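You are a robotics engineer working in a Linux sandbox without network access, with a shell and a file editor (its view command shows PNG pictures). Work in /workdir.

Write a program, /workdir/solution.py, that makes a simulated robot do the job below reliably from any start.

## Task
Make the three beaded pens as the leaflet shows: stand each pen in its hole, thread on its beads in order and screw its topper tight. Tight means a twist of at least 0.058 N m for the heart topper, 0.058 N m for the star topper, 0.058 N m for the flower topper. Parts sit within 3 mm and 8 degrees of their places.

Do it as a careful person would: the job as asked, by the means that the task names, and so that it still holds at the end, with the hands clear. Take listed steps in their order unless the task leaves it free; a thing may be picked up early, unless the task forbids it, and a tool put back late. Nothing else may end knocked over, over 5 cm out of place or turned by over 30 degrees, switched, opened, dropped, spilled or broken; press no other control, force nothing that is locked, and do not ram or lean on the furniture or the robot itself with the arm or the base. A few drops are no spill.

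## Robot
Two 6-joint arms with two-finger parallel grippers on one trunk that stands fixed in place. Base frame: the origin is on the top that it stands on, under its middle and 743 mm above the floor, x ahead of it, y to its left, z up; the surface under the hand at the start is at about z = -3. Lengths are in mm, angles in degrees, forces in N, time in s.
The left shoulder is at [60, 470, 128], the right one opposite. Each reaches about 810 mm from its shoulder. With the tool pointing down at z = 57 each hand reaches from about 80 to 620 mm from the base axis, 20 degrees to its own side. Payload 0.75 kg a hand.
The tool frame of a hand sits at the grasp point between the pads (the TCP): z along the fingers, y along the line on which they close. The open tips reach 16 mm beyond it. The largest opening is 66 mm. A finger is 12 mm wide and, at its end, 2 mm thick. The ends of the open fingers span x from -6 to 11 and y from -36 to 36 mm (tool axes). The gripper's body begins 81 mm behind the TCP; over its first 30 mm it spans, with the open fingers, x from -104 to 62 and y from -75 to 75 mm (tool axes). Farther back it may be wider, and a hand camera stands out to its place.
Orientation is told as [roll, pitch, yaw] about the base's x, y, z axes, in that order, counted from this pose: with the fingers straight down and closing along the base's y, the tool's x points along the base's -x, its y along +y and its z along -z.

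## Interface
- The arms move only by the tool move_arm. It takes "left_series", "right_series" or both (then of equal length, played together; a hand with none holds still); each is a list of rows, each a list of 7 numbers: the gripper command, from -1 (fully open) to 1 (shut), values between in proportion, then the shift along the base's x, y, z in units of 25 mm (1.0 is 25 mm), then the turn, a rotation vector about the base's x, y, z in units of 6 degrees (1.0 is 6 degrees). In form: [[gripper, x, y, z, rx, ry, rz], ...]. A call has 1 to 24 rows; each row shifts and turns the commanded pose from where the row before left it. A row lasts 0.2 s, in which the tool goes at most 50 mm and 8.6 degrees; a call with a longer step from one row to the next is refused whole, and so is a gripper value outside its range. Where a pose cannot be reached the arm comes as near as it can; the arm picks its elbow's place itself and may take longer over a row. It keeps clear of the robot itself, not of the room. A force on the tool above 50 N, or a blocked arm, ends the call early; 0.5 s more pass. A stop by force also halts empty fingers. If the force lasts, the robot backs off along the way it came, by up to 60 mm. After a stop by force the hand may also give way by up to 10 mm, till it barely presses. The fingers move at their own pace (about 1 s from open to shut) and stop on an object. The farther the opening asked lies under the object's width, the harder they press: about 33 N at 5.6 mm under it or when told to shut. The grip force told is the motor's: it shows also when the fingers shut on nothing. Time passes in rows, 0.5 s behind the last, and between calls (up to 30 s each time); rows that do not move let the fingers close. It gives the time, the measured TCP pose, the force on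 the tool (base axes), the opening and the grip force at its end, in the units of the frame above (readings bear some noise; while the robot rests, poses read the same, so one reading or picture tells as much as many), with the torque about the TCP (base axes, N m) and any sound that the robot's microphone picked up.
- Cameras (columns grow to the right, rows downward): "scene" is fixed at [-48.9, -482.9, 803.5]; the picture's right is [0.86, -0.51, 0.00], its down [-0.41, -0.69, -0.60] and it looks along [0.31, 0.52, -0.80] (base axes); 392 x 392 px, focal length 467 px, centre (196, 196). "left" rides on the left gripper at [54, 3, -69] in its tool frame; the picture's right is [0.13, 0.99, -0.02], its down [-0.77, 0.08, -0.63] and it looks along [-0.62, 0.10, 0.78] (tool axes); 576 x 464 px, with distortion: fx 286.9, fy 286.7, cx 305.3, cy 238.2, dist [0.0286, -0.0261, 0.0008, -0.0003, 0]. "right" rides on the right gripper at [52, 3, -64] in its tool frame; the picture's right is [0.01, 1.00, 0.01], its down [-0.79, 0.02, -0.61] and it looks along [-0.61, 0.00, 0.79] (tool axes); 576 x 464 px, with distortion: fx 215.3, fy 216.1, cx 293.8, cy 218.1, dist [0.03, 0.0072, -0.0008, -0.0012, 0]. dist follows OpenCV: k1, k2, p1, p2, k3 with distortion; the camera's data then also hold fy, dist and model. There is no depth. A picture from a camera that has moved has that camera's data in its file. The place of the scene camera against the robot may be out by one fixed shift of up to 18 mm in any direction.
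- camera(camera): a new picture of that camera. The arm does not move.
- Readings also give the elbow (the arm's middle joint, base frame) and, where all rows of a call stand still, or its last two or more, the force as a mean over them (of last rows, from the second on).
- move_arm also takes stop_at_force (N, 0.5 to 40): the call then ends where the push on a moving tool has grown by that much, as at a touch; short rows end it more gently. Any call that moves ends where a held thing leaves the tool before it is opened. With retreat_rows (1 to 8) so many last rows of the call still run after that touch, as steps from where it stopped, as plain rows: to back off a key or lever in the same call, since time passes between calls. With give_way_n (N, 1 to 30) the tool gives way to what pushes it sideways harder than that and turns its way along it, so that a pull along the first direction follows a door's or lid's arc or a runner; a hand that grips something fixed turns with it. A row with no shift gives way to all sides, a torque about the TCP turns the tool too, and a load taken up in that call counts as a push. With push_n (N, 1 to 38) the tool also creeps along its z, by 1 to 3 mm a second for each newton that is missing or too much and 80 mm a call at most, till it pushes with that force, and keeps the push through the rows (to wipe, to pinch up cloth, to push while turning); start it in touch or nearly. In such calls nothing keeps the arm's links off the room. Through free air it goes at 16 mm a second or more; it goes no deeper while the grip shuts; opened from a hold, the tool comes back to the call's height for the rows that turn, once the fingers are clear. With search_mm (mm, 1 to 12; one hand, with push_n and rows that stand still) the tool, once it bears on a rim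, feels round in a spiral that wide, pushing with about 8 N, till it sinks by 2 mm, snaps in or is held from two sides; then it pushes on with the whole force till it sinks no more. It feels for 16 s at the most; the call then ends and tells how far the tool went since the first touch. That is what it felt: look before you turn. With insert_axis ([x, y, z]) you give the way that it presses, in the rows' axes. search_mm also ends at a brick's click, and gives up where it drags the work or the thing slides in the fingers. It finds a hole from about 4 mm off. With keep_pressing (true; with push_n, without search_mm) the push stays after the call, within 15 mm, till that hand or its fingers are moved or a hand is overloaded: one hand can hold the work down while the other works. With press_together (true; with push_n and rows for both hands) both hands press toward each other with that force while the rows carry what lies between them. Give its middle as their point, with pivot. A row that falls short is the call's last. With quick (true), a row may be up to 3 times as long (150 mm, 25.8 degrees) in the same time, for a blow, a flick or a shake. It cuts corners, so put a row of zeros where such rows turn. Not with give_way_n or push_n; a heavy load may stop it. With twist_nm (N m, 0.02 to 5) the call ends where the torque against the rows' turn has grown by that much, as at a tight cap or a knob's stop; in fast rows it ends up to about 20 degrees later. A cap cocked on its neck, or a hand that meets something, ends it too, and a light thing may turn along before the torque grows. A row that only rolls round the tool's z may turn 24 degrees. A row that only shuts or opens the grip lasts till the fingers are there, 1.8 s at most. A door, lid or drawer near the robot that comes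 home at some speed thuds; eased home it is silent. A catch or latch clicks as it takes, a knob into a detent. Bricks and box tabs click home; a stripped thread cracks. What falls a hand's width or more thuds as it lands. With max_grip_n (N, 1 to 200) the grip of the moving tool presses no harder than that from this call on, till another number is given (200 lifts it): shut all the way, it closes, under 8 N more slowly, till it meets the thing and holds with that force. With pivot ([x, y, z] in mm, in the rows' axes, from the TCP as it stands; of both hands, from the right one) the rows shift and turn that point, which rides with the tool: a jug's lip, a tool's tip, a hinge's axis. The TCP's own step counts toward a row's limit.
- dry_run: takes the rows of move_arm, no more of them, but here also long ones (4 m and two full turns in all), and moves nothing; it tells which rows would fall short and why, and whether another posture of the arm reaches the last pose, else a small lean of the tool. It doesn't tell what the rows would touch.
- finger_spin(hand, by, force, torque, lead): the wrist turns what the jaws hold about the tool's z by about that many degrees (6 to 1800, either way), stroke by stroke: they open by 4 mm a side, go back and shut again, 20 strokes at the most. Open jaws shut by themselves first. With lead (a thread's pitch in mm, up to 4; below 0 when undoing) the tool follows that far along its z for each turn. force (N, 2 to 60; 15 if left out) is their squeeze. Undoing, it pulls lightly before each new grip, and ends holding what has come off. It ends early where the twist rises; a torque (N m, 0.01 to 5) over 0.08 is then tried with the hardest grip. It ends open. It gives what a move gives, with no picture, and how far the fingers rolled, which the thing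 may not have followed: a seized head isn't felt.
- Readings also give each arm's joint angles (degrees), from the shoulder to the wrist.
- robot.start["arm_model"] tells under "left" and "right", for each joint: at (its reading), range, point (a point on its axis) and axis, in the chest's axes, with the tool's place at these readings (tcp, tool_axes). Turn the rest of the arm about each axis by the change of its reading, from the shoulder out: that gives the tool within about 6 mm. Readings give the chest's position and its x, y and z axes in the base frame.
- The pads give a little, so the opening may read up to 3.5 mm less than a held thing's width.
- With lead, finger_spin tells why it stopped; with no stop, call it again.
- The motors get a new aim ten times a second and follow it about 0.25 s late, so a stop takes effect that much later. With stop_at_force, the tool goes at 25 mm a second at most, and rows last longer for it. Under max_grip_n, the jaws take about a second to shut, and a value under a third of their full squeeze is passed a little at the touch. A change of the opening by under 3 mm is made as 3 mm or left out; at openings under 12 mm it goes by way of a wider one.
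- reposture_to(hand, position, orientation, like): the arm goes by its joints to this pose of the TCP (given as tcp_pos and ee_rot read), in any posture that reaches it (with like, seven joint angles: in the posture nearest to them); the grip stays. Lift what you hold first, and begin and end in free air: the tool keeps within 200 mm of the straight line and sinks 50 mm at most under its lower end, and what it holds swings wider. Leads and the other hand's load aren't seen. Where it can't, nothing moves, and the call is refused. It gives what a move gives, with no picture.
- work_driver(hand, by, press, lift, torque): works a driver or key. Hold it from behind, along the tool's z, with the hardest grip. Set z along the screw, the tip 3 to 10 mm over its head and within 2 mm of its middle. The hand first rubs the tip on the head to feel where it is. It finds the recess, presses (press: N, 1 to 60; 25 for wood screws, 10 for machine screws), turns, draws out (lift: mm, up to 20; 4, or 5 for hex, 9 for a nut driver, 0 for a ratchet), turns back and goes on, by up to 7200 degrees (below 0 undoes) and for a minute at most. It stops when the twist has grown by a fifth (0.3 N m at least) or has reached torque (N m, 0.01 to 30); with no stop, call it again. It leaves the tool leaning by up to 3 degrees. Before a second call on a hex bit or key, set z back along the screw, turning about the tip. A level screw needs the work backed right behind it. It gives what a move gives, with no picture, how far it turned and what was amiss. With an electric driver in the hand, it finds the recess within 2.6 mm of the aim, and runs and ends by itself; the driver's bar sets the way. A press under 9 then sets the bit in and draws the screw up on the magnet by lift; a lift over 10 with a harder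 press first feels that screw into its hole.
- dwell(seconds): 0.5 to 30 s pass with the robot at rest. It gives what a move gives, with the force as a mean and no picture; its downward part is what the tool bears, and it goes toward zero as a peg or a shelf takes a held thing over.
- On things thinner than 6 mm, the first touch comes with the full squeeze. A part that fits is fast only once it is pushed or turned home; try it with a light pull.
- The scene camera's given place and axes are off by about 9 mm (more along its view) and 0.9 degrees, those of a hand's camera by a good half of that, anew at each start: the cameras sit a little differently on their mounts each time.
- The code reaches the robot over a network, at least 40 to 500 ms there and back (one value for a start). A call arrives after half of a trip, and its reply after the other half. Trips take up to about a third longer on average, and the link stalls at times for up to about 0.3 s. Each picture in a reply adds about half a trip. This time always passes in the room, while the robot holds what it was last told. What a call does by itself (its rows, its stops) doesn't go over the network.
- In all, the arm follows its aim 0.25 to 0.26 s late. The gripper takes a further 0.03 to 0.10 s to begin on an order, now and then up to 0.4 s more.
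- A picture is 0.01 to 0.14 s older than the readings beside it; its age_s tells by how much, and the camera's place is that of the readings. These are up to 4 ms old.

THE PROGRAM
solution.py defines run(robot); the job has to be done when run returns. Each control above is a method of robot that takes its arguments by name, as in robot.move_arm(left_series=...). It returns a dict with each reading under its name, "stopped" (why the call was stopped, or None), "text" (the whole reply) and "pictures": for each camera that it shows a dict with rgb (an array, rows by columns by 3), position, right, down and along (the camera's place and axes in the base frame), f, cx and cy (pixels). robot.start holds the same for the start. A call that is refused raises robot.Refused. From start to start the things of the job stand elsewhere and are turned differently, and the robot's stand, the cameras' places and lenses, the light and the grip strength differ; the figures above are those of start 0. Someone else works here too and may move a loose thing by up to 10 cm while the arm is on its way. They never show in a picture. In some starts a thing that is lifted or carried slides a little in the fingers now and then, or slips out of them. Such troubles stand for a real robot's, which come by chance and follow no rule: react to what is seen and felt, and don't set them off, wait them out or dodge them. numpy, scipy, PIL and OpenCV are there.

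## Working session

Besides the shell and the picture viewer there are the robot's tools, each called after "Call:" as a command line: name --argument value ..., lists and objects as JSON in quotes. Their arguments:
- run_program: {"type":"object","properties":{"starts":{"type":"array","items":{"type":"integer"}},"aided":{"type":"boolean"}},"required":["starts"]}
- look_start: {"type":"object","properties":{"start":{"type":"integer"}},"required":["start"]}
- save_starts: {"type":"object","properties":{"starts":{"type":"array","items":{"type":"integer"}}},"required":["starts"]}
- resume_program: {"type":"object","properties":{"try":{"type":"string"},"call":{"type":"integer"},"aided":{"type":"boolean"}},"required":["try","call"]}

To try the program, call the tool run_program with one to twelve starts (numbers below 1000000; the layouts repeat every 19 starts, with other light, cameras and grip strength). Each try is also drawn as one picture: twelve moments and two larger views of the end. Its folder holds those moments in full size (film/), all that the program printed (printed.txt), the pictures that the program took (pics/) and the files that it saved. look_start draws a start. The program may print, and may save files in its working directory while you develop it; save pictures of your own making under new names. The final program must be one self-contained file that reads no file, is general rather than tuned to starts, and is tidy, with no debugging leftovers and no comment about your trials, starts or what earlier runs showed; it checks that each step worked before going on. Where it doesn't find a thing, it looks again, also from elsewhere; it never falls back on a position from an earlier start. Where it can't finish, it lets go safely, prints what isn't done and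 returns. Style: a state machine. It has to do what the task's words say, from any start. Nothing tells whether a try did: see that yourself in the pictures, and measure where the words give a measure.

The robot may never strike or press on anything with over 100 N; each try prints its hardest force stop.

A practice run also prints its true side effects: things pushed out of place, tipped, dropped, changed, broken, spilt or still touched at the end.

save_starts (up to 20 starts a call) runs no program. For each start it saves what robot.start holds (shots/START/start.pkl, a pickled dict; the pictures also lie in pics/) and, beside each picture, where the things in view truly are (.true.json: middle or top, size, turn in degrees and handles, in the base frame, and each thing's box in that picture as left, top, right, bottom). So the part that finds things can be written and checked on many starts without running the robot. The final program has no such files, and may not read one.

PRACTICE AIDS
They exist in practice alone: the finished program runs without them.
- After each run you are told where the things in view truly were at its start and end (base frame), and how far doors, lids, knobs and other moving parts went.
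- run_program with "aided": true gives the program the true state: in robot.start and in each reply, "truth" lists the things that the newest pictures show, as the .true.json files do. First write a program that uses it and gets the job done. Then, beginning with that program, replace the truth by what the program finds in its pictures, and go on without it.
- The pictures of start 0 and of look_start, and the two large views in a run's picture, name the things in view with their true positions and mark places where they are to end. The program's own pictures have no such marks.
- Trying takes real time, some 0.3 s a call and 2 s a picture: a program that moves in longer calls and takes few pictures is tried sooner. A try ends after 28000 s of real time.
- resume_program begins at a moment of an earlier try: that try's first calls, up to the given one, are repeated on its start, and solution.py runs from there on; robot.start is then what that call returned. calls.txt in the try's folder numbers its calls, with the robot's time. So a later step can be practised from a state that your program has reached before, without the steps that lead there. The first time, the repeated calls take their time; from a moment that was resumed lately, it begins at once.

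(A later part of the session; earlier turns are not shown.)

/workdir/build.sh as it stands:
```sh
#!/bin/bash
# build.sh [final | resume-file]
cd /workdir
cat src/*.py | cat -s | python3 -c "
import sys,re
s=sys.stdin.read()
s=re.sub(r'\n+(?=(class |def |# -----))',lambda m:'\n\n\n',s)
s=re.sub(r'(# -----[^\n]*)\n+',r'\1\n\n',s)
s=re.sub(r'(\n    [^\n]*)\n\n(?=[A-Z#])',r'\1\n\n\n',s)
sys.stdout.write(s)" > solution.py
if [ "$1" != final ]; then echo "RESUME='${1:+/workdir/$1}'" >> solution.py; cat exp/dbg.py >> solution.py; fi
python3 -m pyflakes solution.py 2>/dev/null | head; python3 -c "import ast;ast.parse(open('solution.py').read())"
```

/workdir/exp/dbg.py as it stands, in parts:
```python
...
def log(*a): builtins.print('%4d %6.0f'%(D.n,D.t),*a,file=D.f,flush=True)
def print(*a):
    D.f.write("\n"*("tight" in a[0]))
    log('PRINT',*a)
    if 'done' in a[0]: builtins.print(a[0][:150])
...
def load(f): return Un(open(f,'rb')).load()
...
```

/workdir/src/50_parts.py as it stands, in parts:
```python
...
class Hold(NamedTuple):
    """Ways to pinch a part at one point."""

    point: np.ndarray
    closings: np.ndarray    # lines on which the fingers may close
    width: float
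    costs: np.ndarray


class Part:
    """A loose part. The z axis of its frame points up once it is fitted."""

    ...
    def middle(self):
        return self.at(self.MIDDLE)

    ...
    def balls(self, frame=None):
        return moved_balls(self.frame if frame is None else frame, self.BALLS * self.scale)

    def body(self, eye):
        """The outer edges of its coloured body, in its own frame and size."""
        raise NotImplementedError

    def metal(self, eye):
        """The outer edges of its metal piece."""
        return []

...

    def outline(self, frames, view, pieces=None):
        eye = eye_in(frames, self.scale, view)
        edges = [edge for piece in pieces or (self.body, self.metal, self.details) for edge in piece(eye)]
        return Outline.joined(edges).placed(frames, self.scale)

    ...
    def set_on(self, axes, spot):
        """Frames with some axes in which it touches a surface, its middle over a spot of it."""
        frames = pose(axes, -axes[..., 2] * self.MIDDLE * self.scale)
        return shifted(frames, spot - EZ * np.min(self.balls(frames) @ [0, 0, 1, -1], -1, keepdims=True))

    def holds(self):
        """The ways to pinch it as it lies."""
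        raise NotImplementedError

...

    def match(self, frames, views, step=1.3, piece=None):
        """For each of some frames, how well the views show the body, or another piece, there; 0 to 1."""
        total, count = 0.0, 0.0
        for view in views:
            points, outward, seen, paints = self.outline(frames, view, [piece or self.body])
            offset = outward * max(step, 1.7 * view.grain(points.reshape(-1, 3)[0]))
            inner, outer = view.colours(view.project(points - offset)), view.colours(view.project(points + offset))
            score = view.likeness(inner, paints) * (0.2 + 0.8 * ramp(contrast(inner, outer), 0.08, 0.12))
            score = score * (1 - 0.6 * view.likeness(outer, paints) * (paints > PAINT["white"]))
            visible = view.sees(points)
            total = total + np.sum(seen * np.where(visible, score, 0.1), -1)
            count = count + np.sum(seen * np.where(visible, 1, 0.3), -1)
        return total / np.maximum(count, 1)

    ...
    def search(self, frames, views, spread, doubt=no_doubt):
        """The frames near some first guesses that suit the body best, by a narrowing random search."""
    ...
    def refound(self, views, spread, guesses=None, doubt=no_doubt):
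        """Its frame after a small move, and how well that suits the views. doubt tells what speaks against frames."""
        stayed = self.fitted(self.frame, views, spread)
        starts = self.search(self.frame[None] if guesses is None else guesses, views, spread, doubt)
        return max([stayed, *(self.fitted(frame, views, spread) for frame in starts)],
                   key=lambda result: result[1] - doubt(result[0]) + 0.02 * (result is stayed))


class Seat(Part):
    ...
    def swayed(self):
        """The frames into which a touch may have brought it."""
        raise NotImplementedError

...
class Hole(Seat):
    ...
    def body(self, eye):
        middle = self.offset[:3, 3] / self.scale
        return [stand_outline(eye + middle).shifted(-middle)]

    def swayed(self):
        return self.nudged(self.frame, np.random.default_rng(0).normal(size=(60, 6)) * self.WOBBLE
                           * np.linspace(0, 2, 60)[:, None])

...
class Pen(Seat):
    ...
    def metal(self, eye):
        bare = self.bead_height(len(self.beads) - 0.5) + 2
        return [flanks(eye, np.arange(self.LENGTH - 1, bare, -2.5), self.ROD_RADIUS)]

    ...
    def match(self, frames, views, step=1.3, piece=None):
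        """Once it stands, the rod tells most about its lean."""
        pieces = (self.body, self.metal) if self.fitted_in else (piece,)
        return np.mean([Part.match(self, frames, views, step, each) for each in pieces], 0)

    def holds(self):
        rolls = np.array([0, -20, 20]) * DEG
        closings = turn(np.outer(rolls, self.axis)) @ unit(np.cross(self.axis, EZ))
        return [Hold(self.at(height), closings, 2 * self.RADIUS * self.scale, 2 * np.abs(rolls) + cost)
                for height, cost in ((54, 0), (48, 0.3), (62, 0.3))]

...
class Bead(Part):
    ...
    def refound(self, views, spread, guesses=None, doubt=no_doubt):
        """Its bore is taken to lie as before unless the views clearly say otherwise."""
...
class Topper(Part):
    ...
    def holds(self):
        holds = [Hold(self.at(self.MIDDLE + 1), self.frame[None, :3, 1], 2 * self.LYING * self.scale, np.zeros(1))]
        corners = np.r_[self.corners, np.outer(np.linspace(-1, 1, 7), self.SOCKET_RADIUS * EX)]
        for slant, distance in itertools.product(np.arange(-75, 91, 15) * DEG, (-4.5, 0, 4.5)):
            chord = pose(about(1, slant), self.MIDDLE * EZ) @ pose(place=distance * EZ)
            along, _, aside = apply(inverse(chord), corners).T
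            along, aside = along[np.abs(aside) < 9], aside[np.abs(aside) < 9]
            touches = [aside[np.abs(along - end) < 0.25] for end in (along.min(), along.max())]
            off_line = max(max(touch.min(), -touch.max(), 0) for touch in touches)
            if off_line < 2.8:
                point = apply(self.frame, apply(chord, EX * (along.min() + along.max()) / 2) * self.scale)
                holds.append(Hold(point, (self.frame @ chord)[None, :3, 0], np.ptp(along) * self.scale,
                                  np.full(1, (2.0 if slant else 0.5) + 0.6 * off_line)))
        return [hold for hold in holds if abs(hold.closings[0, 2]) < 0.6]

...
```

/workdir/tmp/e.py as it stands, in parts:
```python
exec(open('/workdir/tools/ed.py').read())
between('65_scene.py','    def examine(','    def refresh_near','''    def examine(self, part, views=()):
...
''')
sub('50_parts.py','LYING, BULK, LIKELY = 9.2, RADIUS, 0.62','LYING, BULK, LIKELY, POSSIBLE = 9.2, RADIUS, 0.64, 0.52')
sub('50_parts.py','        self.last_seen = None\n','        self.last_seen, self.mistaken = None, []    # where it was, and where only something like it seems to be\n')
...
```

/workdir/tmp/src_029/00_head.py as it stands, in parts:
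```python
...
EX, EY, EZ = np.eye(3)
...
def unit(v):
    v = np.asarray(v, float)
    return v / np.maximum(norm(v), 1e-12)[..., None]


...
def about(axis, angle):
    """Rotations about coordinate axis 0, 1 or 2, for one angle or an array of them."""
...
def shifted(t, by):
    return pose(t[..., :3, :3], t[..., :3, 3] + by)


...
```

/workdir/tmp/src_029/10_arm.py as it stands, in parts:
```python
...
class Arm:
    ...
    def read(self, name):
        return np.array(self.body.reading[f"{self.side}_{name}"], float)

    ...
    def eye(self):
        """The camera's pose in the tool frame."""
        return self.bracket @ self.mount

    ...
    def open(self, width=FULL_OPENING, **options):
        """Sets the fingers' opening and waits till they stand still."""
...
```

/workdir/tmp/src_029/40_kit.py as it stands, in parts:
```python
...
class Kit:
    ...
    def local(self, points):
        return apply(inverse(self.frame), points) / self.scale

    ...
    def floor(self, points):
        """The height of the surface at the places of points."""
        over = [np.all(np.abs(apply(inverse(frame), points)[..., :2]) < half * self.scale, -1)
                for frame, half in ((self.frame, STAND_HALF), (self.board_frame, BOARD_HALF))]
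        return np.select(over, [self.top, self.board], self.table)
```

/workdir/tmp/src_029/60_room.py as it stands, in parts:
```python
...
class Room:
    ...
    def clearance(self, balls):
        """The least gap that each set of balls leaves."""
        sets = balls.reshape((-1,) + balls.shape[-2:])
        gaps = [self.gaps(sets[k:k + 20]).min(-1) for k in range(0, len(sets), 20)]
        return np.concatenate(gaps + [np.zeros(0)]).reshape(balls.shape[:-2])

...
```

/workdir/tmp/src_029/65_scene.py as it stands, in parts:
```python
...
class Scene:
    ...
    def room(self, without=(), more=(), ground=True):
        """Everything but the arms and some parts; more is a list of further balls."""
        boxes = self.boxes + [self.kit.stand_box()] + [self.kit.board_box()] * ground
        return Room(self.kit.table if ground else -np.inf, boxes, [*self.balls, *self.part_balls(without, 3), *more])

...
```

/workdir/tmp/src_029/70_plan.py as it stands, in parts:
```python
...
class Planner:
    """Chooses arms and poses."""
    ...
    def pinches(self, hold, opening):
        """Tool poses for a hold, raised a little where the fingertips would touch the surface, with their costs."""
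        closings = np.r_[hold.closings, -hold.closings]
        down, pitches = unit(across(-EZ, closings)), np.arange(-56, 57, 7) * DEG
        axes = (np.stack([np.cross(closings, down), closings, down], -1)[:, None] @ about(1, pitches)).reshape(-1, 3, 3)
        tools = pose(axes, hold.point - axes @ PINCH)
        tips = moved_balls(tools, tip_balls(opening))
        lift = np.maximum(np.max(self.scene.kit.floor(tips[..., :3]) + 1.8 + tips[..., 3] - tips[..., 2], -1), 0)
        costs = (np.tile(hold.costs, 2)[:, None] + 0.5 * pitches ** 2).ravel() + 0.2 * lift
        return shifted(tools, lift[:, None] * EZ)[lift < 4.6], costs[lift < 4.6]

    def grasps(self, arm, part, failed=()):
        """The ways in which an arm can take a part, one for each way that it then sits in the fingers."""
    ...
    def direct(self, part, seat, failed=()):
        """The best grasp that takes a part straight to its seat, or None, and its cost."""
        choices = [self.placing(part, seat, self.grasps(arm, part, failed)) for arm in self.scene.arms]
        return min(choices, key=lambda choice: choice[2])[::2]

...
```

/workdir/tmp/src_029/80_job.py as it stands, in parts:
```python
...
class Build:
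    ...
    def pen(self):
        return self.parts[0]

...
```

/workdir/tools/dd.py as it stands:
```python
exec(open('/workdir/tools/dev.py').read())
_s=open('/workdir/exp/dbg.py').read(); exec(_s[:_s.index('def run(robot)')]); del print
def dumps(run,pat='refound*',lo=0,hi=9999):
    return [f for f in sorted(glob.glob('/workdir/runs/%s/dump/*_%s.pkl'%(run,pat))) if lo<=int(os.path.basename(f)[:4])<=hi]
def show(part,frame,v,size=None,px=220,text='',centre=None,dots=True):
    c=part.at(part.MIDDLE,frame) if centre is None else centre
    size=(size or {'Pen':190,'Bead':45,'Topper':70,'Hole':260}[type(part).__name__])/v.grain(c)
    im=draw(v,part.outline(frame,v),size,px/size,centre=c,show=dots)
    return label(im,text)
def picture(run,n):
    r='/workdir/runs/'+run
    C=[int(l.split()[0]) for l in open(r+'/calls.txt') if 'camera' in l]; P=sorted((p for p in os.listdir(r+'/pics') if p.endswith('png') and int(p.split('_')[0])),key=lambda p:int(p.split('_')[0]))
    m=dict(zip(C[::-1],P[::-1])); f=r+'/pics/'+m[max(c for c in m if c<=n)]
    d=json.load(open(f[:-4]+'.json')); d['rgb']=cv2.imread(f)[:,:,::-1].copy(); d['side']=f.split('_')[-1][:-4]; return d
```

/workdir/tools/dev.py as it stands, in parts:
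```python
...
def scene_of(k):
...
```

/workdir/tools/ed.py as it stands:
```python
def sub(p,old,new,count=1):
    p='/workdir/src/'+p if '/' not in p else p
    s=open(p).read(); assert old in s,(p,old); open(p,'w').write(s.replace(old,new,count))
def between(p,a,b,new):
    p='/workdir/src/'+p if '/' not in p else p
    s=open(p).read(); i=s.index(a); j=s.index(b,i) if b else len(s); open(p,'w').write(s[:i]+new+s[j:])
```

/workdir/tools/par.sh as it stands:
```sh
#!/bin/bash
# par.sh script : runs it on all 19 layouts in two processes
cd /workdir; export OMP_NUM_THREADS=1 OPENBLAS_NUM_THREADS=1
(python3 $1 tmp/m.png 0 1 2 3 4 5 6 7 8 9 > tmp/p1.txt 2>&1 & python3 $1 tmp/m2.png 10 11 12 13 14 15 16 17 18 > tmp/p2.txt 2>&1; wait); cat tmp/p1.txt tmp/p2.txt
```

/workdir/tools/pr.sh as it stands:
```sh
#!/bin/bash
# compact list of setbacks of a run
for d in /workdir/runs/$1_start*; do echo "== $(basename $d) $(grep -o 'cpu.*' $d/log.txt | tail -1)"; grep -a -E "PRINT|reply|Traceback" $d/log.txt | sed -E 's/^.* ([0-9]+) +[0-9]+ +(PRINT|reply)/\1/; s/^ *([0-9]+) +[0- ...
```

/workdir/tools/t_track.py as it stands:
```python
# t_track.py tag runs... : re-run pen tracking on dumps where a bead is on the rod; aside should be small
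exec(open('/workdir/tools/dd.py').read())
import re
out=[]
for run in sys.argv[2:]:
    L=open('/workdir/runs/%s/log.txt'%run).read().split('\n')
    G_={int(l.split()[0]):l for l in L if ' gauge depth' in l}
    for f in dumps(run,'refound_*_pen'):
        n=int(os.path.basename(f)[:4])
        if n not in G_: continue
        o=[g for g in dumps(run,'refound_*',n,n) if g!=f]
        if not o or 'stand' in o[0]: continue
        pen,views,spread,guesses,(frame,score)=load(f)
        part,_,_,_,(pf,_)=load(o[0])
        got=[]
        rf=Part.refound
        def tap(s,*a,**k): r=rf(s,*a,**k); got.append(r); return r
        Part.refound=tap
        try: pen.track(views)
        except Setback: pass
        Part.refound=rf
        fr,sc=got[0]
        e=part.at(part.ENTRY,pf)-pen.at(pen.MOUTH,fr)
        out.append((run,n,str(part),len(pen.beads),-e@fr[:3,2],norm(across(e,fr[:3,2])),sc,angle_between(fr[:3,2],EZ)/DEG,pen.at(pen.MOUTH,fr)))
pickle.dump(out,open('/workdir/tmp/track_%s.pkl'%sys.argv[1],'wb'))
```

```bash
cd /workdir && tools/L 030_start41 566 640 | head -24; ls runs/030_start41/dump | head; sed -n 1,60p src/60_room.py
```

```text
 566 RECOVER flower topper
 568 LOCATE flower topper
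 574 refound flower topper 0.29 [187.9 -40. 10. ] tilt 82 | err [-4.8 3.4 -0. ] tilt 90
 574 PRINT locate: the flower topper has to be looked for anew
 574 RECOVER flower topper
 574 SEEK flower topper
 583 refound flower topper 0.72 [192.1 -44. 9.9] tilt 90 | err [-0.6 -0.6 -0.1] tilt 90
 583 TAKE flower topper
 583 PRINT take: no hand can get at the flower topper
 583 RECOVER flower topper
 583 LOCATE flower topper
 588 refound flower topper 0.75 [192.4 -44.2 9.4] tilt 91 | err [-0.4 -0.9 -0.6] tilt 90
 588 TAKE flower topper
 588 PRINT take: no hand can get at the flower topper
 588 RECOVER flower topper
 588 LOCATE flower topper
 593 refound flower topper 0.74 [192.5 -44.5 9.7] tilt 92 | err [-0.3 -1.1 -0.3] tilt 90
 593 TAKE flower topper
 593 PRINT take: no hand can get at the flower topper
 593 RECOVER flower topper
 593 LOCATE flower topper
 598 refound flower topper 0.73 [192.6 -44.2 9.5] tilt 91 | err [-0.1 -0.8 -0.5] tilt 90
 598 TAKE flower topper
 598 PRINT take: no hand can get at the flower topper
0566_S_RECOVER.pkl
0568_S_LOCATE.pkl
0574_S_RECOVER.pkl
0574_S_SEEK.pkl
0574_refound_flower_topper.pkl
0583_S_LOCATE.pkl
0583_S_RECOVER.pkl
0583_S_TAKE.pkl
0583_refound_flower_topper.pkl
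0588_S_LOCATE.pkl
# --------------------------------------------------------------------------- keeping clear of things

def finger_balls():
    balls = []
    for z in (15.2, 13, 10, 6, 1, -5, -12, -21, -32, -45, -60):
        x0, x1, y0, y1 = (np.interp(-z, -FINGER_SECTIONS[:, 0], column) for column in FINGER_SECTIONS[:, 1:].T)
        radius, y = (y1 - y0) / 2, (y0 + y1) / 2
        balls.append(ball_row([x0 + 0.8 * radius, y, z], [x1 - 0.8 * radius, y, z], radius, 3))
    return np.concatenate(balls)


FINGER_BALLS = finger_balls()
BODY_BALLS = np.r_[ball_row([0, -60, -88], [0, 60, -88], 28, 5), ball_row([-4, -30, -114], [-4, 30, -114], 39, 2),
                   ball_row([50, 0, -82], [46, 0, -112], 19, 2), ball_row([-88, 0, -118], [-55, 0, -125], 36, 2),
                   ball_row([0, 0, -155], [0, 0, -205], 45, 2)]
TRUNK_BALLS = np.r_[ball_row([0, 0, 0], [0, 0, 30], 60, 2), ball_row([0, 0, 90], [0, 0, 690], 42, 13)]
# An arm's foot, from the point of the base plane under its shoulder.
FOOT_BALLS = ball_row([0, 0, 20], [0, 0, 130], 72, 3)
FOOT_BOXES = np.array([[112, 108, 1], [102, 62, 11], [62, 102, 11]])


def hand_balls(opening):
    finger = FINGER_BALLS + [0, opening / 2, 0, 0]
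    return np.r_[finger, finger * [1, -1, 1, 1], BODY_BALLS]


def tip_balls(opening):
    hand = hand_balls(opening)
    return hand[hand[:, 2] > 0]


def arm_balls(arm, q, carried):
    """Balls round the forearm and round what is fixed in the tool frame, for rows of joint angles."""
    elbow, wrist, tool = arm.links.chain(q)
    forearm = apply(arm.base, np.linspace(wrist, elbow, 7, axis=-2)[..., 1:, :])
    forearm = np.concatenate([forearm, np.full(forearm.shape[:-1] + (1,), 48.0)], -1)
    return np.concatenate([moved_balls(arm.base @ tool, carried), forearm], -2)


class Room:
    """What one arm has to keep clear of: the table, boxes and balls."""

    def __init__(self, table=-np.inf, boxes=(), balls=()):
        self.table, self.balls = table, np.concatenate([np.zeros((0, 4)), *balls])
        self.boxes = [(inverse(frame), half) for frame, half in boxes]

    def hides(self, eye, points):
        """Whether a box or ball lies between an eye and points."""
        hidden = np.zeros(points.shape[:-1], bool)
        for back, half in self.boxes:
            hidden |= crosses_box(apply(back, eye), apply(back, points), half)
        flat = points.reshape(-1, 3)
        if not len(flat) or not len(self.balls):
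            return hidden
        middle = flat.mean(0)
        aside = norm(across(self.balls[:, :3] - eye, unit(middle - eye))) - self.balls[:, 3]
        return hidden | crosses_balls(eye, points, self.balls[aside < norm(flat - middle).max()])

    def clearance(self, balls):
        """The least gap that each set of balls leaves."""
```

```bash
cd /workdir && grep -n "PINCH\b.*=\|FINGER_SECTIONS =\|RELEASE =" -A1 src/00_head.py src/10_arm.py | head; python3 - <<'E'
exec(open('/workdir/tools/ed.py').read())
sub('50_parts.py','''    costs: np.ndarray


class Part''','''    costs: np.ndarray
    leeway: float = 4.6     # how much higher they may grip


class Part''')
sub('50_parts.py','2 * self.LYING * self.scale, np.zeros(1))]','2 * self.LYING * self.scale, np.zeros(1), 10.0)]')
sub('70_plan.py','[lift < 4.6], costs[lift < 4.6]','[lift < hold.leeway], costs[lift < hold.leeway]')
E
cat > tmp/t2.py <<'E'
exec(open('/workdir/tools/dd.py').read())
job,_=load('runs/030_start41/dump/0583_S_TAKE.pkl')
for a in job.arms: print([round(g.cost,1) for g in job.planner.grasps(a,job.part)])
g,c=job.planner.direct(job.part,job.build.seat); print(c,g and g.tool)
E
python3 tmp/t2.py
cat > tools/t_nograsp.py <<'E'
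exec(open('/workdir/tools/dev.py').read())
for k in map(int,sys.argv[2:]):
    sc,rec,V,T=scene_of(k); pl=Planner(sc); rng=np.random.default_rng(k); out=[]; n=0
    for part in sc.parts:
        home=part.frame; c=part.middle
        for _ in range(6):
            while True:
                s=c+np.r_[unit(rng.normal(size=2))*rng.uniform(20,100),0]; s[2]=sc.kit.floor(s)
                fr=part.set_on(about(2,rng.uniform(0,7))@(np.eye(3) if isinstance(part,Bead) else about(0,np.pi/2)),s)
                if sc.room([part]).clearance(part.balls(shifted(fr,EZ)))>0: break
            part.frame=fr; n+=1
            if not any(pl.grasps(a,part) for a in sc.arms): out.append('%s %s st%s'%(part,part.middle.round().astype(int),sc.kit.local(part.middle).round().astype(int)[:2]))
        part.frame=home
        if not isinstance(part,Topper): part.frame=None
    print(k,n,out,flush=True)
E
tools/par.sh tools/t_nograsp.py
```

```text
src/10_arm.py:8:RELEASE = 14.0                      # how far the fingers open to let go
src/10_arm.py-9-FINGER_TIP = 16.3
src/10_arm.py:10:PINCH = np.array([2.0, 0, 9.5])     # where in the tool frame small things are held
src/10_arm.py-11-# Sections of a finger: z, least and most x, inner and outer y beyond half the opening.
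src/10_arm.py:12:FINGER_SECTIONS = np.array([[FINGER_TIP, -2, 8, 0, 2], [0, -8.5, 11.5, 0.5, 10], [-35, -23, 20, 3, 25],
src/10_arm.py-13-                            [-55, -30, 31, 5, 29], [-68, -30, 31, 5, 29]])
[np.float64(6.5), np.float64(5.0), np.float64(4.9), np.float64(5.3), np.float64(4.1), np.float64(2.7), np.float64(2.6), np.float64(2.4), np.float64(2.3), np.float64(2.3), np.float64(2.5), np.float64(3.0), np.float64(2.2), np.float64(3.0), np.float64(2.2), np.float64(2.0), np.float64(2.1), np.float64(1.8), np.float64(2.6)]
[np.float64(6.2), np.float64(5.3), np.float64(5.3), np.float64(4.2), np.float64(4.2), np.float64(2.1), np.float64(2.9), np.float64(1.9), np.float64(1.9), np.float64(1.8), np.float64(1.7), np.float64(1.8), np.float64(2.2), np.float64(2.0)]
3.5192663236415975 [[  0.3   1.   -0.  193.2]
 [  1.   -0.3   0.  -40.3]
 [ -0.   -0.   -1.   27.9]
 [  0.    0.    0.    1. ]]
0 90 ['pink pen [293  84  17] st[-44 112]', 'purple pen [263 155  17] st[-75 178]', 'teal pen [276 188  17] st[-64 209]']
1 90 ['pink pen [344 174  15] st[ 27 248]', 'pink pen [224 126  15] st[-98 194]', 'pink pen [313 205  15] st[ -7 280]', 'teal pen [250 167  15] st[-72 237]']
2 90 ['pink pen [224 123  17] st[-15 169]', 'pink pen [124 200   5] st[-123  241]']
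3 90 ['pink pen [262 139  16] st[-41 132]', 'pink pen [191 252  16] st[-101  245]', 'purple pen [172 143   4] st[-127  142]', 'teal pen [290 264  16] st[ -5 249]']
4 90 ['pink pen [168 228  15] st[-109  152]', 'pink pen [265 195  15] st[ -8 114]']
5 90 ['pink pen [205 264  -3] st[-127  199]', 'pink pen [307 304   9] st[-24 229]']
6 90 ['pink pen [314 251  12] st[-17 228]', 'pink pen [307 204  12] st[-25 181]', 'purple pen [210 221  -1] st[-120  201]', 'purple pen [244 260  12] st[-86 239]']
7 90 ['star topper [227  11  17] st[-49  34]']
8 90 ['pink pen [286 242  15] st[-32 235]', 'pink pen [342 166  15] st[ 19 164]', 'pink pen [345 153  15] st[ 22 152]']
9 90 ['pink pen [258 266   7] st[-51 235]', 'pink pen [239 314   7] st[-68 282]', 'purple pen [277 199   7] st[-33 169]', 'teal pen [241 267   7] st[-68 236]']
10 90 ['purple pen [257 198  11] st[-94 156]', 'purple pen [377 157  11] st[ 24 118]', 'purple pen [230 144  -1] st[-119  103]', 'teal pen [335 270  11] st[-19 228]']
11 90 ['pink pen [371 228  13] st[ 23 252]', 'pink pen [257 203  13] st[-93 228]', 'pink pen [371 245  13] st[ 24 269]', 'purple pen [341 185  13] st[ -8 208]', 'teal pen [280 275   2] st[-68 301]']
12 90 ['pink pen [293 145  12] st[-19 127]', 'pink pen [223 179  12] st[-89 165]', 'teal pen [273 294  12] st[-33 282]']
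13 90 ['pink pen [317  23  13] st[ -8 127]', 'teal pen [311 160  13] st[-12 272]']
14 90 ['pink pen [231 316  15] st[-81 285]', 'pink pen [184 166   4] st[-120  127]', 'pink pen [184 280   4] st[-127  245]', 'purple pen [280 204  15] st[-23 172]']
15 90 ['pink pen [239 220  10] st[-14 241]', 'pink pen [233 154  10] st[-26 174]', 'pink pen [267 240  10] st[ 16 258]', 'purple pen [233 100  10] st[-30 119]']
16 90 ['pink pen [244 270  12] st[-67 279]', 'teal pen [281 216  12] st[-29 225]']
17 90 ['purple pen [268  88   9] st[-28 127]']
18 90 ['pink pen [259 290  17] st[-74 235]', 'pink pen [255 236  17] st[-72 183]', 'pink pen [240 243  17] st[-87 188]', 'purple pen [228 200  17] st[-94 145]', 'purple pen [200 183   4] st[-119  126]', 'purple pen [329 156  17] st[  7 114]']
```

```bash
cd /workdir && python3 - <<'E'
exec(open('/workdir/tools/ed.py').read())
sub('50_parts.py','((54, 0), (48, 0.3), (62, 0.3))','((54, 0), (48, 0.3), (62, 0.3), (70, 1), (77, 2), (38, 2), (28, 2), (16, 2))')
E
tools/par.sh tools/t_nograsp.py | grep -v "\[\]"; cat src/10_arm.py | sed -n 100,320p
```

```text
2 90 ['pink pen [224 123  17] st[-15 169]', 'pink pen [124 200   5] st[-123  241]']
3 90 ['pink pen [262 139  16] st[-41 132]', 'purple pen [172 143   4] st[-127  142]']
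4 90 ['pink pen [265 195  15] st[ -8 114]']
6 90 ['purple pen [210 221  -1] st[-120  201]']
7 90 ['star topper [227  11  17] st[-49  34]']
9 90 ['pink pen [258 266   7] st[-51 235]']
10 90 ['purple pen [230 144  -1] st[-119  103]']
11 90 ['teal pen [280 275   2] st[-68 301]']
12 90 ['pink pen [293 145  12] st[-19 127]']
13 90 ['pink pen [317  23  13] st[ -8 127]']
14 90 ['pink pen [184 166   4] st[-120  127]']
15 90 ['pink pen [239 220  10] st[-14 241]']
18 90 ['purple pen [200 183   4] st[-119  126]']
                arm.aim, arm.aim_known = arm.read_pose(), False
            raise Setback(f"the robot stopped: {self.reading['stopped']}")


class Arm:
    """One arm, moved in true poses: joint offsets, sag and friction are made up for."""

    def __init__(self, body, side):
        self.body, self.side = body, side
        self.outward = 1 if side == "left" else -1
        self.links = Linkage(body.reading["arm_model"][side], np.array(body.reading["chest position"]))
        self.offsets = np.zeros(6)
        self.mount, self.base = np.eye(4), np.eye(4)
        self.aim = self.read_pose()
        self.aim_known = False
        self.heading = np.zeros(6)              # the way that each joint went last
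        self.grip = -1.0
        self.load, self.hold = None, None       # the part in the fingers, and its frame in the tool's
        self.held_width = 0.0
        self.way_out = None                     # the shift that takes the hand out of a tight place
        self.gains, self.clarity, self.table_colour = np.full(3, 1 / 200, np.float32), 1.0, None
        self.palette = np.array(list(PAINTS.values()), np.float32)
        self.bracket = inverse(self.aim) @ camera_pose(body.reading["pictures"][side])
        self.rest = self.solve(pose(TOOL_DOWN, [250, 380 * self.outward, 280]))

    def read(self, name):
        return np.array(self.body.reading[f"{self.side}_{name}"], float)

    def read_pose(self):
        axes = Rotation.from_euler("xyz", self.read("ee_rot"), degrees=True).as_matrix()
        return pose(axes @ TOOL_DOWN, self.read("tcp_pos"))

    def read_joints(self):
        return np.radians(self.read("joint angles"))[MOVING_JOINTS]

    def correction(self, read_joints):
        """The motion that takes a pose as read to where the hand truly is."""
        return self.forward(read_joints + self.offsets) @ inverse(self.links.forward(read_joints))

    def forward(self, q):
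        return self.base @ self.links.forward(q)

    @property
    def tool(self):
        return self.correction(self.read_joints()) @ self.read_pose()

    @property
    def joints(self):
        coarse, fine = self.read_joints() + self.offsets, self.solve(self.tool, -np.pi)
        return fine if np.all(np.abs(fine - coarse) < 0.5 * DEG) else coarse

    @property
    def opening(self):
        return float(self.read("gripper_width"))

    @property
    def idle(self):
        return not self.load and self.way_out is None

    @property
    def eye(self):
        """The camera's pose in the tool frame."""
        return self.bracket @ self.mount

    def solve(self, tool, margin=4 * DEG):
        """True joint angles for true tool poses; NaN where a joint would near its stop."""
        q = self.links.solve(inverse(self.base) @ tool)
        read = q - self.offsets
        inside = np.all((read > self.links.low + margin) & (read < self.links.high - margin), -1)
        return np.where(inside[..., None], q, np.nan)

    def eased(self, q, shift):
        """The posture q with the tool shifted, and tilted outward as far as it takes to reach there."""
        tool = shifted(self.forward(q), shift)
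        hinge = np.cross(EZ, unit(across(self.links.shoulder - tool[:3, 3], EZ)))
        found = self.solve(pose(turn(np.outer(np.arange(60) * DEG, hinge)) @ tool[:3, :3], tool[:3, 3]), 2 * DEG)
        good = (np.abs(found - q).max(1) < 2) & (found[:, 2] >= min(q[2] - DEG, self.links.crank + 14 * DEG))
        return found[good.argmax()] if good.any() else q

    def raised(self, q, height):
        return self.eased(q, EZ * max(height - self.forward(q)[2, 3], 0))

    def look(self):
        return View(self.body.call("camera", camera=self.side)["pictures"][self.side], self)

    def set_aim(self, q):
        """Goes to q by an absolute order, after which the commanded pose is known."""
        order = q - self.offsets - self.links.softness(q)[0]
        aim = self.links.forward(order)
        angles = Rotation.from_matrix(aim[:3, :3] @ TOOL_DOWN).as_euler("xyz", degrees=True)
        self.body.order("reposture_to", hand=self.side, position=aim[:3, 3].tolist(), orientation=angles.tolist(),
                        like=np.insert(np.degrees(order), 2, 0).tolist())
        self.aim, self.aim_known, self.heading = aim, True, np.zeros(6)

    def send(self, aims, **options):
        """Plays commanded poses, one a row."""
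        rows, last = [], self.aim
        for aim in aims:
            shift = aim[:3, 3] - last[:3, 3]
            twist = np.degrees(turn_vector(aim[:3, :3] @ last[:3, :3].T))
            parts = int(max(norm(shift) / 49, norm(twist) / 8.4)) + 1
            shift, twist = np.round(shift / parts, 1), np.round(twist / parts, 2)     # the robot's finest steps
            rows += [[self.grip, *(shift / 25).tolist(), *(twist / 6).tolist()]] * parts
            last = pose(turn(parts * twist * DEG) @ last[:3, :3], last[:3, 3] + parts * shift)
        calls = -(-len(rows) // 24)
        size = -(-len(rows) // calls)
        for first in range(0, len(rows), size):
            self.body.order("move_arm", **{f"{self.side}_series": rows[first:first + size]}, **options)
        self.aim = last

    def follow(self, path):
        """Goes along true joint angles, one a row, each joint led by its friction."""
        aims = []
        for before, q in zip(path, path[1:]):
            self.heading = np.clip(self.heading + (q - before) / (0.08 * DEG), -1, 1)
            sag, drag = self.links.softness(q)
            aims.append(self.links.forward(q - self.offsets - sag + drag * self.heading))
        self.send(aims)

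    def paced(self, corners, speed):
        """Rows along a joint path that start and end softly; speed is in mm a row."""
        corners = np.asarray(corners)
        fine = np.concatenate([np.linspace(a, b, 12, endpoint=False) for a, b in zip(corners, corners[1:])]
                              + [corners[-1:]])
        tools = self.links.forward(fine)
        steps = np.maximum.reduce([
            norm(np.diff(tools[:, :3, 3], axis=0)),
            norm(turn_vector(tools[1:, :3, :3] @ transposed(tools[:-1, :3, :3]))) * 5.5 / DEG,
            np.abs(np.diff(fine, axis=0)).max(1) * 4 / DEG])
        along = np.append(0, np.cumsum(steps + 1e-9))
        marks, step = [0.0], 0.0
        while marks[-1] < along[-1]:
            left = along[-1] - marks[-1]
            step = min(speed, step + 14, max(0.55 * left, 0.6))
            marks.append(along[-1] if left < step + 0.2 else marks[-1] + step)
        return np.stack([np.interp(marks, along, joint) for joint in fine.T], -1)

    def move(self, corners, speed=38):
        """Goes to each of some postures in turn, slowing down at each."""
        corners = [self.joints, *corners]
        legs = [self.paced(leg, speed)[1:] for leg in zip(corners, corners[1:])]
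        self.follow(np.concatenate([corners[:1], *legs]))

    def line(self, start, end):
        """Postures along a straight line between two tool poses."""
        shares = np.linspace(0, 1, 9)[:, None]
        twist = turn_vector(end[:3, :3] @ start[:3, :3].T)
        return self.solve(pose(turn(shares * twist) @ start[:3, :3],
                               start[:3, 3] + shares * (end[:3, 3] - start[:3, 3])), 1 * DEG)

    def slide(self, end, speed=8):
        """Moves the tool in a straight line."""
        path = self.line(self.tool, end)
        if not np.abs(np.diff(path, axis=0)).max() < 1:
            raise Setback(f"the {self.side} arm cannot reach there")
        self.follow(self.paced(path, speed))

    def miss(self, goal):
        return norm(goal[:3, 3] - self.tool[:3, 3])

    def settle(self, goal, tolerance=0.8):
        """Comes down on a pose, and anew while the tool ends off it unless it is held up. Its height counts half."""
        self.slide(goal, 4)
        for _ in range(5):
            if norm((self.tool - goal)[:3, 3] * [1, 1, 0.5]) < tolerance or self.miss(goal) > 5:
                return
            self.slide(self.forward(self.eased(self.solve(goal, 0), 13 * EZ)))
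            self.slide(goal, 4)

    def has_load(self):
        self.open(0)
        return self.opening > 0.6 * self.held_width

    def check_load(self):
        if self.opening < 0.6 * self.held_width:
            raise Setback(f"the {self.load} has slipped out of the fingers")

    def let_go(self):
        """Opens the fingers a little if they press on something."""
        self.load = None
        if self.grip > 0.99:
            self.open(self.opening + RELEASE)

    def withdraw(self):
        """Leaves a tight place, with its load if it has one."""
        way_out, self.way_out = self.way_out, None
        if way_out is not None:
            if not self.load:
                self.let_go()
            self.slide(self.forward(self.eased(self.joints, way_out)))

    def open(self, width=FULL_OPENING, **options):
        """Sets the fingers' opening and waits till they stand still."""
        self.grip = float(np.clip(1 - 2 * width / FULL_OPENING, -1, 1))
        for _ in range(4):
            before = self.opening
            self.send([self.aim] * 2, **options)
            if min(abs(self.opening - width), abs(self.opening - before)) < 1.5:
                return

    def shut_on(self, width, force=200):
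        """Shuts the fingers and tells whether they then hold something of about a width."""
        self.open(0, max_grip_n=force)
        return -4.5 < self.opening - width < 2.5

    @property
    def twist(self):
        """The torque in N m with which the hand turns clockwise, with the wrist's friction."""
        return -self.read("moment") @ self.read_pose()[:3, 2]

    def strain(self, q):
        """How awkward postures are; infinite for those out of reach."""
        cost = (0.7 * np.abs(q[..., 3]) + 0.35 * np.abs(q[..., 5]) + 2 * np.maximum(q[..., 4] - 1.9, 0)
                + 4 * np.maximum(0.6 - q[..., 4], 0) + 3 * np.maximum(self.links.crank + 0.8 - q[..., 2], 0)
                + 5 * np.maximum(q[..., 2] - 2.45, 0))
        return np.where(np.isfinite(cost), cost, np.inf)
```

```bash
cd /workdir && ./build.sh runs/029_start41/dump/0566_S_RECOVER.pkl
```

```text
(no output)
```

Call:
resume_program --try "029_start41" --call 566 --aided true

```text
start 41: the program ran to its end; ended at 2932 s after 683 calls; force stops 0; side effects: none; picture: runs/031_start41/film.png
truly, at the start (base frame, mm): pink pen middle [269.0, 217.0, 22.0], turned -86.0 degrees; white bead middle [259.0, -255.0, 17.0], turned -111.0 degrees; red bead middle [441.0, -259.0, 17.0], turned -27.0 degrees; pink bead middle [301.0, -287.0, 17.0], turned -136.0 degrees; purple pen middle [273.0, 162.0, 22.0], turned -86.0 degrees; blue bead middle [177.0, -173.0, 4.0], turned 34.0 degrees; white bead middle [419.0, -172.0, 17.0], turned -22.0 degrees; purple bead middle [228.0, -31.0, 17.0], turned -77.0 degrees; teal pen middle [265.0, 272.0, 22.0], turned -86.0 degrees; yellow bead middle [440.0, -24.0, 4.0], turned 50.0 degrees; teal bead middle [181.0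, -248.0, 4.0], turned -85.0 degrees; white bead middle [233.0, -108.0, 17.0], turned -60.0 degrees; heart topper middle [102.0, -80.0, 1.0], turned -142.0 degrees; star topper middle [226.0, 111.0, 14.0], turned -158.0 degrees; flower topper middle [190.0, -37.0, 7.0], turned 155.0 degrees; pen stand middle [313.0, 6.0, 29.0], turned -86.0 degrees
truly, at the end (base frame, mm): pink pen middle [306.0, 82.0, 88.0], turned 104.0 degrees; white bead middle [319.0, -65.0, 146.0], turned -73.0 degrees; red bead middle [306.0, 83.0, 127.0], turned -133.0 degrees; pink bead middle [306.0, 84.0, 146.0], turned 63.0 degrees; purple pen middle [309.0, 10.0, 88.0], turned 47.0 degrees; blue bead middle [308.0, 11.0, 108.0], turned -7.0 degrees; white bead middle [308.0, 11.0, 127.0], turned -62.0 degrees; purple bead middle [307.0, 11.0, 146.0], turned -99.0 degrees; teal pen middle [317.0, -63.0, 88.0], turned -97.0 degrees; yellow bead middle [317.0, -63.0, 108.0], turned -148.0 degrees; teal bead middle [318.0, -64.0, 127.0], turned 30.0 degrees; white bead middle [306.0, 83.0, 108.0], turned -54.0 degrees; heart topper middle [307.0, 84.0, 172.0], turned -86.0 degrees; star topper middle [306.0, 11.0, 174.0], turned -85.0 degrees; flower topper middle [319.0, -66.0, 174.0], turned 97.0 degrees; teal t-shirt middle [354.0, 520.0, 30.0], its own corners (two of the hem, then the upper outer ends) [[274.0, 519.0, -3.0], [348.0, 543.0, -4.0], [378.0, 423.0, -4.0], [289.0, 589.0, -2.0]], the middle of its top edge [450.0, 474.0, -3.0], 17% lying open
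all three pens are done
```

```bash
cd /workdir && tools/pr.sh 031; tools/L 031_start41 583 960 | grep -v "refound\|settled\|lift\|STAND" | cut -c1-135 | head -70
```

```text
== 031_start41 cpu 301 mem 606
574 locate: flower topper has to be looked for anew
706 flower topper is tight at 0.10 N m
851 star topper is tight at 0.14 N m
892 take: heart topper does not come free
942 tighten: pink pen is not where it was x8
1177 heart topper is tight at 0.11 N m
1195 face: purple pen is not where it was x6
1249 all three pens are done
 583 TAKE flower topper
 583 grasp left cost 1.8 z [-0. 0. -1.] y [ 1. -0.3 -0. ] open 28 [192.1 -44. 9.9] tilt 90 | err [-0.6 -0.6 -0.2] tilt 90
 588 above [192.3 -44.6 9.9] tilt 90 | err [-0.4 -1.2 -0.2] tilt 90
 595 held 11.2 exp 12.5
 595 FIT flower topper
 600 gauge depth -19.1 aside 0.8 slant 2.6 right [317.3 -66.8 201.3] tilt 0 | err [0.5 0.6 0.2] tilt 0
 604 gauge depth -2.2 aside 0.4 slant 0.3 right [317.3 -67.7 184.3] tilt 3 | err [ 0.6 -0.3 0.3] tilt 3
 607 gauge depth 4.7 aside 0.4 slant 0.4 right [317.8 -67.5 177.5] tilt 2 | err [ 0.1 -0.1 -0.5] tilt 2
 610 CHECK flower topper
 616 TIGHTEN flower topper
 631 above [321.9 -68.9 177.6] tilt 2 | err [ 0.2 -0.6 -0.5] tilt 2
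 706 PRINT the flower topper is tight at 0.10 N m
 720 TAKE star topper
 720 grasp left cost 1.1 z [ 0. -0.1 -1. ] y [ 0.9 0.4 -0. ] open 45 [228.6 110.5 16.4] tilt 90 | err [-0.1 -0.1 0.4] tilt 90
 724 above [228.5 110.7 16.4] tilt 90 | err [-0.2 0. 0.4] tilt 90
 731 held 28.1 exp 29.3
 731 FIT star topper
 737 gauge depth -18.3 aside 3.4 slant 7.7 right [311.7 4.2 200.5] tilt 7 | err [-0.1 -0.4 -0.5] tilt 9
 741 gauge depth -1.7 aside 0.4 slant 0.8 right [310.8 6. 184.1] tilt 3 | err [0.1 0.3 0. ] tilt 2
 744 gauge depth 4.7 aside 0.7 slant 0.7 right [311.7 6.1 177.6] tilt 2 | err [-0.1 0.5 -0.4] tilt 2
 747 CHECK star topper
 753 TIGHTEN star topper
 769 above [313.5 4. 178.1] tilt 2 | err [0.8 0.4 0.1] tilt 1
 851 PRINT the star topper is tight at 0.14 N m
 859 LOCATE heart topper
 865 TAKE heart topper
 865 grasp left cost 1.2 z [-0. -0. -1.] y [ 0.8 0.6 -0. ] open 44 [105.6 -80.5 3.6] tilt 90 | err [ 0.8 -1.2 0.6] tilt 90
 870 above [105.7 -80.9 3.6] tilt 90 | err [ 1. -1.5 0.6] tilt 90
 892 PRINT take: the heart topper does not come free
 892 RECOVER heart topper
 894 LOCATE heart topper
 899 TAKE heart topper
 899 grasp left cost 4.6 z [ 0. 0. -1.] y [0.8 0.6 0. ] open 44 [107.8 -82.9 4.3] tilt 90 | err [ 0.1 -0.5 1.3] tilt 90
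 903 above [108. -82.8 4.3] tilt 90 | err [ 0.3 -0.5 1.3] tilt 90
 910 held 27.1 exp 28.3
 910 FIT heart topper
 915 gauge depth -18.8 aside 3.5 slant 2.6 right [314.1 76.1 199.7] tilt 0 | err [-0.7 0.5 0.7] tilt 1
 919 gauge depth -2.6 aside 0.6 slant 0.4 right [312.9 72.9 183.6] tilt 2 | err [-0.9 0.2 0.6] tilt 2
 922 gauge depth 4.2 aside 0.5 slant 0.4 right [313.1 72.6 176.8] tilt 2 | err [-0.7 0. 0.7] tilt 2
 925 CHECK heart topper
 931 TIGHTEN heart topper
 942 PRINT tighten: the pink pen is not where it was
 942 RECOVER heart topper
 944 REVIEW heart topper
 950 RECOVER heart topper
 950 TIGHTEN heart topper
```

```bash
cd /workdir && tools/L 031_start41 865 912 | grep "lift\|settled"; tools/L 031_start41 925 1249 | grep "pen 0\|stand 0" | cut -c1-110 | head -60
```

```text
 872 lift 0.1 by 18.1
 873 settled [-0. 0.8 -0.3]
 876 lift 8.3 by 14.7
 880 lift 8.9 by 12.9
 884 lift 8.8 by 14.3
 888 lift 8.4 by 12.7
 905 lift 8.4 by 14.5
 906 settled [-0.4 -0.1 0.3]
 909 lift 8.6 by 14.4
 931 refound stand 0.81 
 931 refound pink pen 0.68 [310.6 74.3 89.8] tilt 2 | err [-0.1 0.7 -0.2] tilt 2
 942 refound stand 0.72 
 942 refound pink pen 0.38 [309.7 75.7 89.7] tilt 1 | err [-1.1 0. -0.3] tilt 2
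 950 refound stand 0.79 
 961 refound stand 0.71 
 961 refound pink pen 0.30 [307.4 74.5 90. ] tilt 2 | err [-3.3 -2.1 -0.1] tilt 2
 969 refound stand 0.80 
 980 refound stand 0.70 
 980 refound pink pen 0.41 [310.8 77.8 89.9] tilt 1 | err [ 0. 1.1 -0.2] tilt 2
 988 refound stand 0.78 
 999 refound stand 0.66 
 999 refound pink pen 0.40 [308.9 78.5 89.6] tilt 2 | err [-1.9 -0.2 -0.4] tilt 2
1007 2194 stand 0.78 
1018 2240 stand 0.69 
1018 2240 pink pen 0.38 [309.5 77.6 89.6] tilt 3 | err [-2.3 -2.1 -0.4] tilt 2
1027 2264 stand 0.78 
1038 2310 stand 0.69 
1038 2310 pink pen 0.36 [311. 81.4 89.9] tilt 1 | err [-0.8 -0.2 -0.1] tilt 2
1047 2335 stand 0.80 
1058 2381 stand 0.68 
1058 2381 pink pen 0.38 [311.8 81.3 89.5] tilt 2 | err [ 0.1 -0.4 -0.5] tilt 2
1067 2405 stand 0.81 
1078 2453 stand 0.67 
1078 2453 pink pen 0.37 [311.1 82.8 90. ] tilt 1 | err [-1.7 0.2 0. ] tilt 2
1087 2477 stand 0.81 
1098 2525 stand 0.68 
1098 2525 pink pen 0.51 [312.8 83.5 89.8] tilt 3 | err [ 0.1 -0.1 -0.2] tilt 2
1191 2718 stand 0.79 
1191 2718 teal pen 0.52 [319.2 -63.4 89.7] tilt 3 | err [-0.5 -1. -0.3] tilt 2
1195 2725 stand 0.58 
1195 2725 purple pen 0.39 [312.7 8.9 89.6] tilt 1 | err [ 0.9 -1.7 -0.4] tilt 2
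1199 2732 stand 0.74 
1203 2756 stand 0.57 
1203 2756 purple pen 0.42 [311.7 8.9 89.8] tilt 4 | err [-0. -1.8 -0.2] tilt 2
1207 2763 stand 0.74 
1211 2788 stand 0.59 
1211 2788 purple pen 0.42 [311.5 9.1 89.5] tilt 4 | err [-0.3 -1.6 -0.6] tilt 2
1215 2795 stand 0.73 
1219 2820 stand 0.56 
1219 2820 purple pen 0.43 [311.6 9.1 89.7] tilt 4 | err [-0.1 -1.5 -0.3] tilt 2
1223 2827 stand 0.74 
1227 2851 stand 0.58 
1227 2851 purple pen 0.38 [312.9 6.9 89.8] tilt 2 | err [ 1.2 -3.8 -0.2] tilt 2
1231 2858 stand 0.74 
1235 2883 stand 0.56 
1235 2883 purple pen 0.40 [311.7 8.3 89.5] tilt 4 | err [-0.1 -2.3 -0.5] tilt 2
1239 2890 stand 0.73 
1243 2915 stand 0.57 
1243 2915 purple pen 0.60 [312. 10.7 89.7] tilt 2 | err [ 0.3 0.1 -0.3] tilt 2
1247 2921 stand 0.67 
1247 2921 pink pen 0.61 [308.2 82.4 89.8] tilt 2
```

```bash
cd /workdir && python3 - <<'E'
exec(open('/workdir/tools/ed.py').read())
between('50_parts.py','''    def match(self, frames, views, step=1.3, piece=None):
        """Once''','''    def holds(self):
        rolls =''','''    def marks(self, eye):
        """Once it stands, the rod tells most about its lean."""
        return self.body(eye) + self.metal(eye) * bool(self.fitted_in)

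''')
sub('50_parts.py','''    def outline(self, frames, view, pieces=None):
''','''    def marks(self, eye):
        """The edges by which it is recognised."""
        return self.body(eye)

    def outline(self, frames, view, pieces=None):
''')
sub('50_parts.py','[piece or self.body]','[piece or self.marks]')
sub('50_parts.py','how well the views show the body, or another piece, there','how well the views show it, or one piece of it, there')
import glob,re
import numpy as np
for f in sorted(glob.glob('runs/029_*/log.txt')):
    base=None; B=[];C=[]
    for l in open(f):
        if 'grasp' in l: base=None
        m=re.search(r'lift (\S+) by (\S+)',l)
        if m:
            F,b=map(float,m.groups())
            if base is None: base=F; B.append(F)
            else: C.append(F)
    print(f[5:17],np.percentile(B,[0,50,100]),np.percentile(C,[0,50,100]))
E
tools/track.sh x8 | grep -v "bead [12] d"
cat > tmp/t1.py <<'E'
exec(open('/workdir/tools/dd.py').read())
S=[];T=[]
rng=np.random.default_rng(1)
for run in sys.argv[1:]:
  for f in dumps(run,'refound_*_pen'):
    pen,views,spread,guesses,(frame,score)=load(f)
    n=os.path.basename(f)[:4]
    if not pen.fitted_in or not dumps(run,'refound_stand',int(n),int(n)): continue
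    T.append((round(pen.refound(views,pen.WOBBLE,pen.swayed(),pen.doubt)[1],2),run[9:],n,round(score,2)))
    d=unit(np.r_[rng.normal(size=2),0])*rng.uniform(18,60)
    k=pen.fitted_in.kit; k.frame=shifted(k.frame,d); pen.frame=shifted(pen.frame,d)
    S.append(round(pen.refound(views,pen.WOBBLE,pen.swayed(),pen.doubt)[1],2))
print(len(T),sorted(T)[:6],sorted(S)[-8:])
E
export OMP_NUM_THREADS=1; (python3 tmp/t1.py 031_start41 029_start11 029_start40 029_start9 & python3 tmp/t1.py 029_start41 029_start45 029_start33 026_start37; wait)
```

```text
029_start11/ [ 5.8   8.65 11.6 ] [ 5.5   8.55 11.3 ]
029_start33/ [ 3.9  9.2 13. ] [ 6.3  9.6 11.5]
029_start36/ [ 6.   9.1 10.9] [ 7.9  9.7 11.6]
029_start40/ [ 7.6  9.  12.2] [ 7.6  9.5 12.3]
029_start41/ [ 6.8  9.3 11.9] [ 6.7   9.45 11.8 ]
029_start42/ [ 6.2  8.6 12.3] [ 5.6  9.2 10.6]
029_start43/ [ 7.1  8.5 10.6] [ 7.5   8.85 10.6 ]
029_start44/ [ 7.5  9.1 11.3] [ 7.4  9.  10.6]
029_start45/ [ 7.4  8.5 10.4] [ 6.5  9.1 10.4]
029_start9/l [ 7.9   9.45 11.4 ] [ 8.1  9.4 20.8]
n 463 aside on rod [ 0.54  0.84  2.11  3.54 11.17] rms 1.13
topper [0.49 0.64 0.76 0.93]
score [0.6  0.66 0.7  0.76 0.8 ] tilt [1.6 2.4 2.8 3.3 3.9]
change [0.04 0.48 1.42]
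911 302 white bead 0 d 14.0 aside 0.3 (6.0) sc 0.77 (0.61) tilt 1.3 (4.7)
911 345 white bead 0 d -1.1 aside 3.5 (0.3) sc 0.85 (0.50) tilt 1.2 (2.0)
911 348 white bead 0 d 13.0 aside 0.7 (9.0) sc 0.78 (0.53) tilt 1.8 (5.7)
911 355 white bead 0 d -0.7 aside 8.9 (10.5) sc 0.78 (0.59) tilt 2.5 (3.4)
911 369 white bead 0 d -0.7 aside 5.1 (14.4) sc 0.78 (0.50) tilt 0.9 (8.2)
911 393 white bead 0 d -18.5 aside 0.4 (10.9) sc 0.67 (0.50) tilt 1.6 (6.0)
911 399 white bead 0 d -1.6 aside 10.7 (12.9) sc 0.69 (0.48) tilt 1.6 (3.3)
911 403 white bead 0 d -1.9 aside 3.4 (0.5) sc 0.76 (0.45) tilt 2.7 (3.5)
911 406 white bead 0 d 0.0 aside 2.4 (0.2) sc 0.74 (0.41) tilt 3.0 (4.3)
944 257 blue bead 0 d 13.0 aside 1.1 (1.2) sc 0.76 (0.77) tilt 0.4 (1.6)
936 294 white bead 0 d 12.6 aside 3.3 (2.3) sc 0.81 (0.85) tilt 2.7 (1.6)
637 185 yellow bead 0 d -18.6 aside 2.9 (4.3) sc 0.77 (0.50) tilt 0.3 (3.1)
637 197 yellow bead 0 d -1.4 aside 6.2 (0.8) sc 0.78 (0.50) tilt 0.2 (2.8)
637 200 yellow bead 0 d 12.4 aside 11.2 (11.3) sc 0.74 (0.58) tilt 3.1 (3.4)
73 [(0.57, '41', '0902', 0.57), (0.61, '45', '0979', 0.61), (0.63, '45', '0889', 0.66), (0.64, '37', '0997', 0.64), (0.67, '41', '1005', 0.68), (0.69, '37', '0993', 0.66)] [0.23, 0.24, 0.24, 0.28, 0.29, 0.3, 0.34, 0.54]
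77 [(0.52, '41', '0999', 0.4), (0.54, '41', '1038', 0.36), (0.54, '41', '1058', 0.38), (0.55, '41', '1078', 0.37), (0.55, '41', '1098', 0.51), (0.56, '41', '0961', 0.3)] [0.25, 0.26, 0.28, 0.29, 0.29, 0.36, 0.36, 0.41]
```

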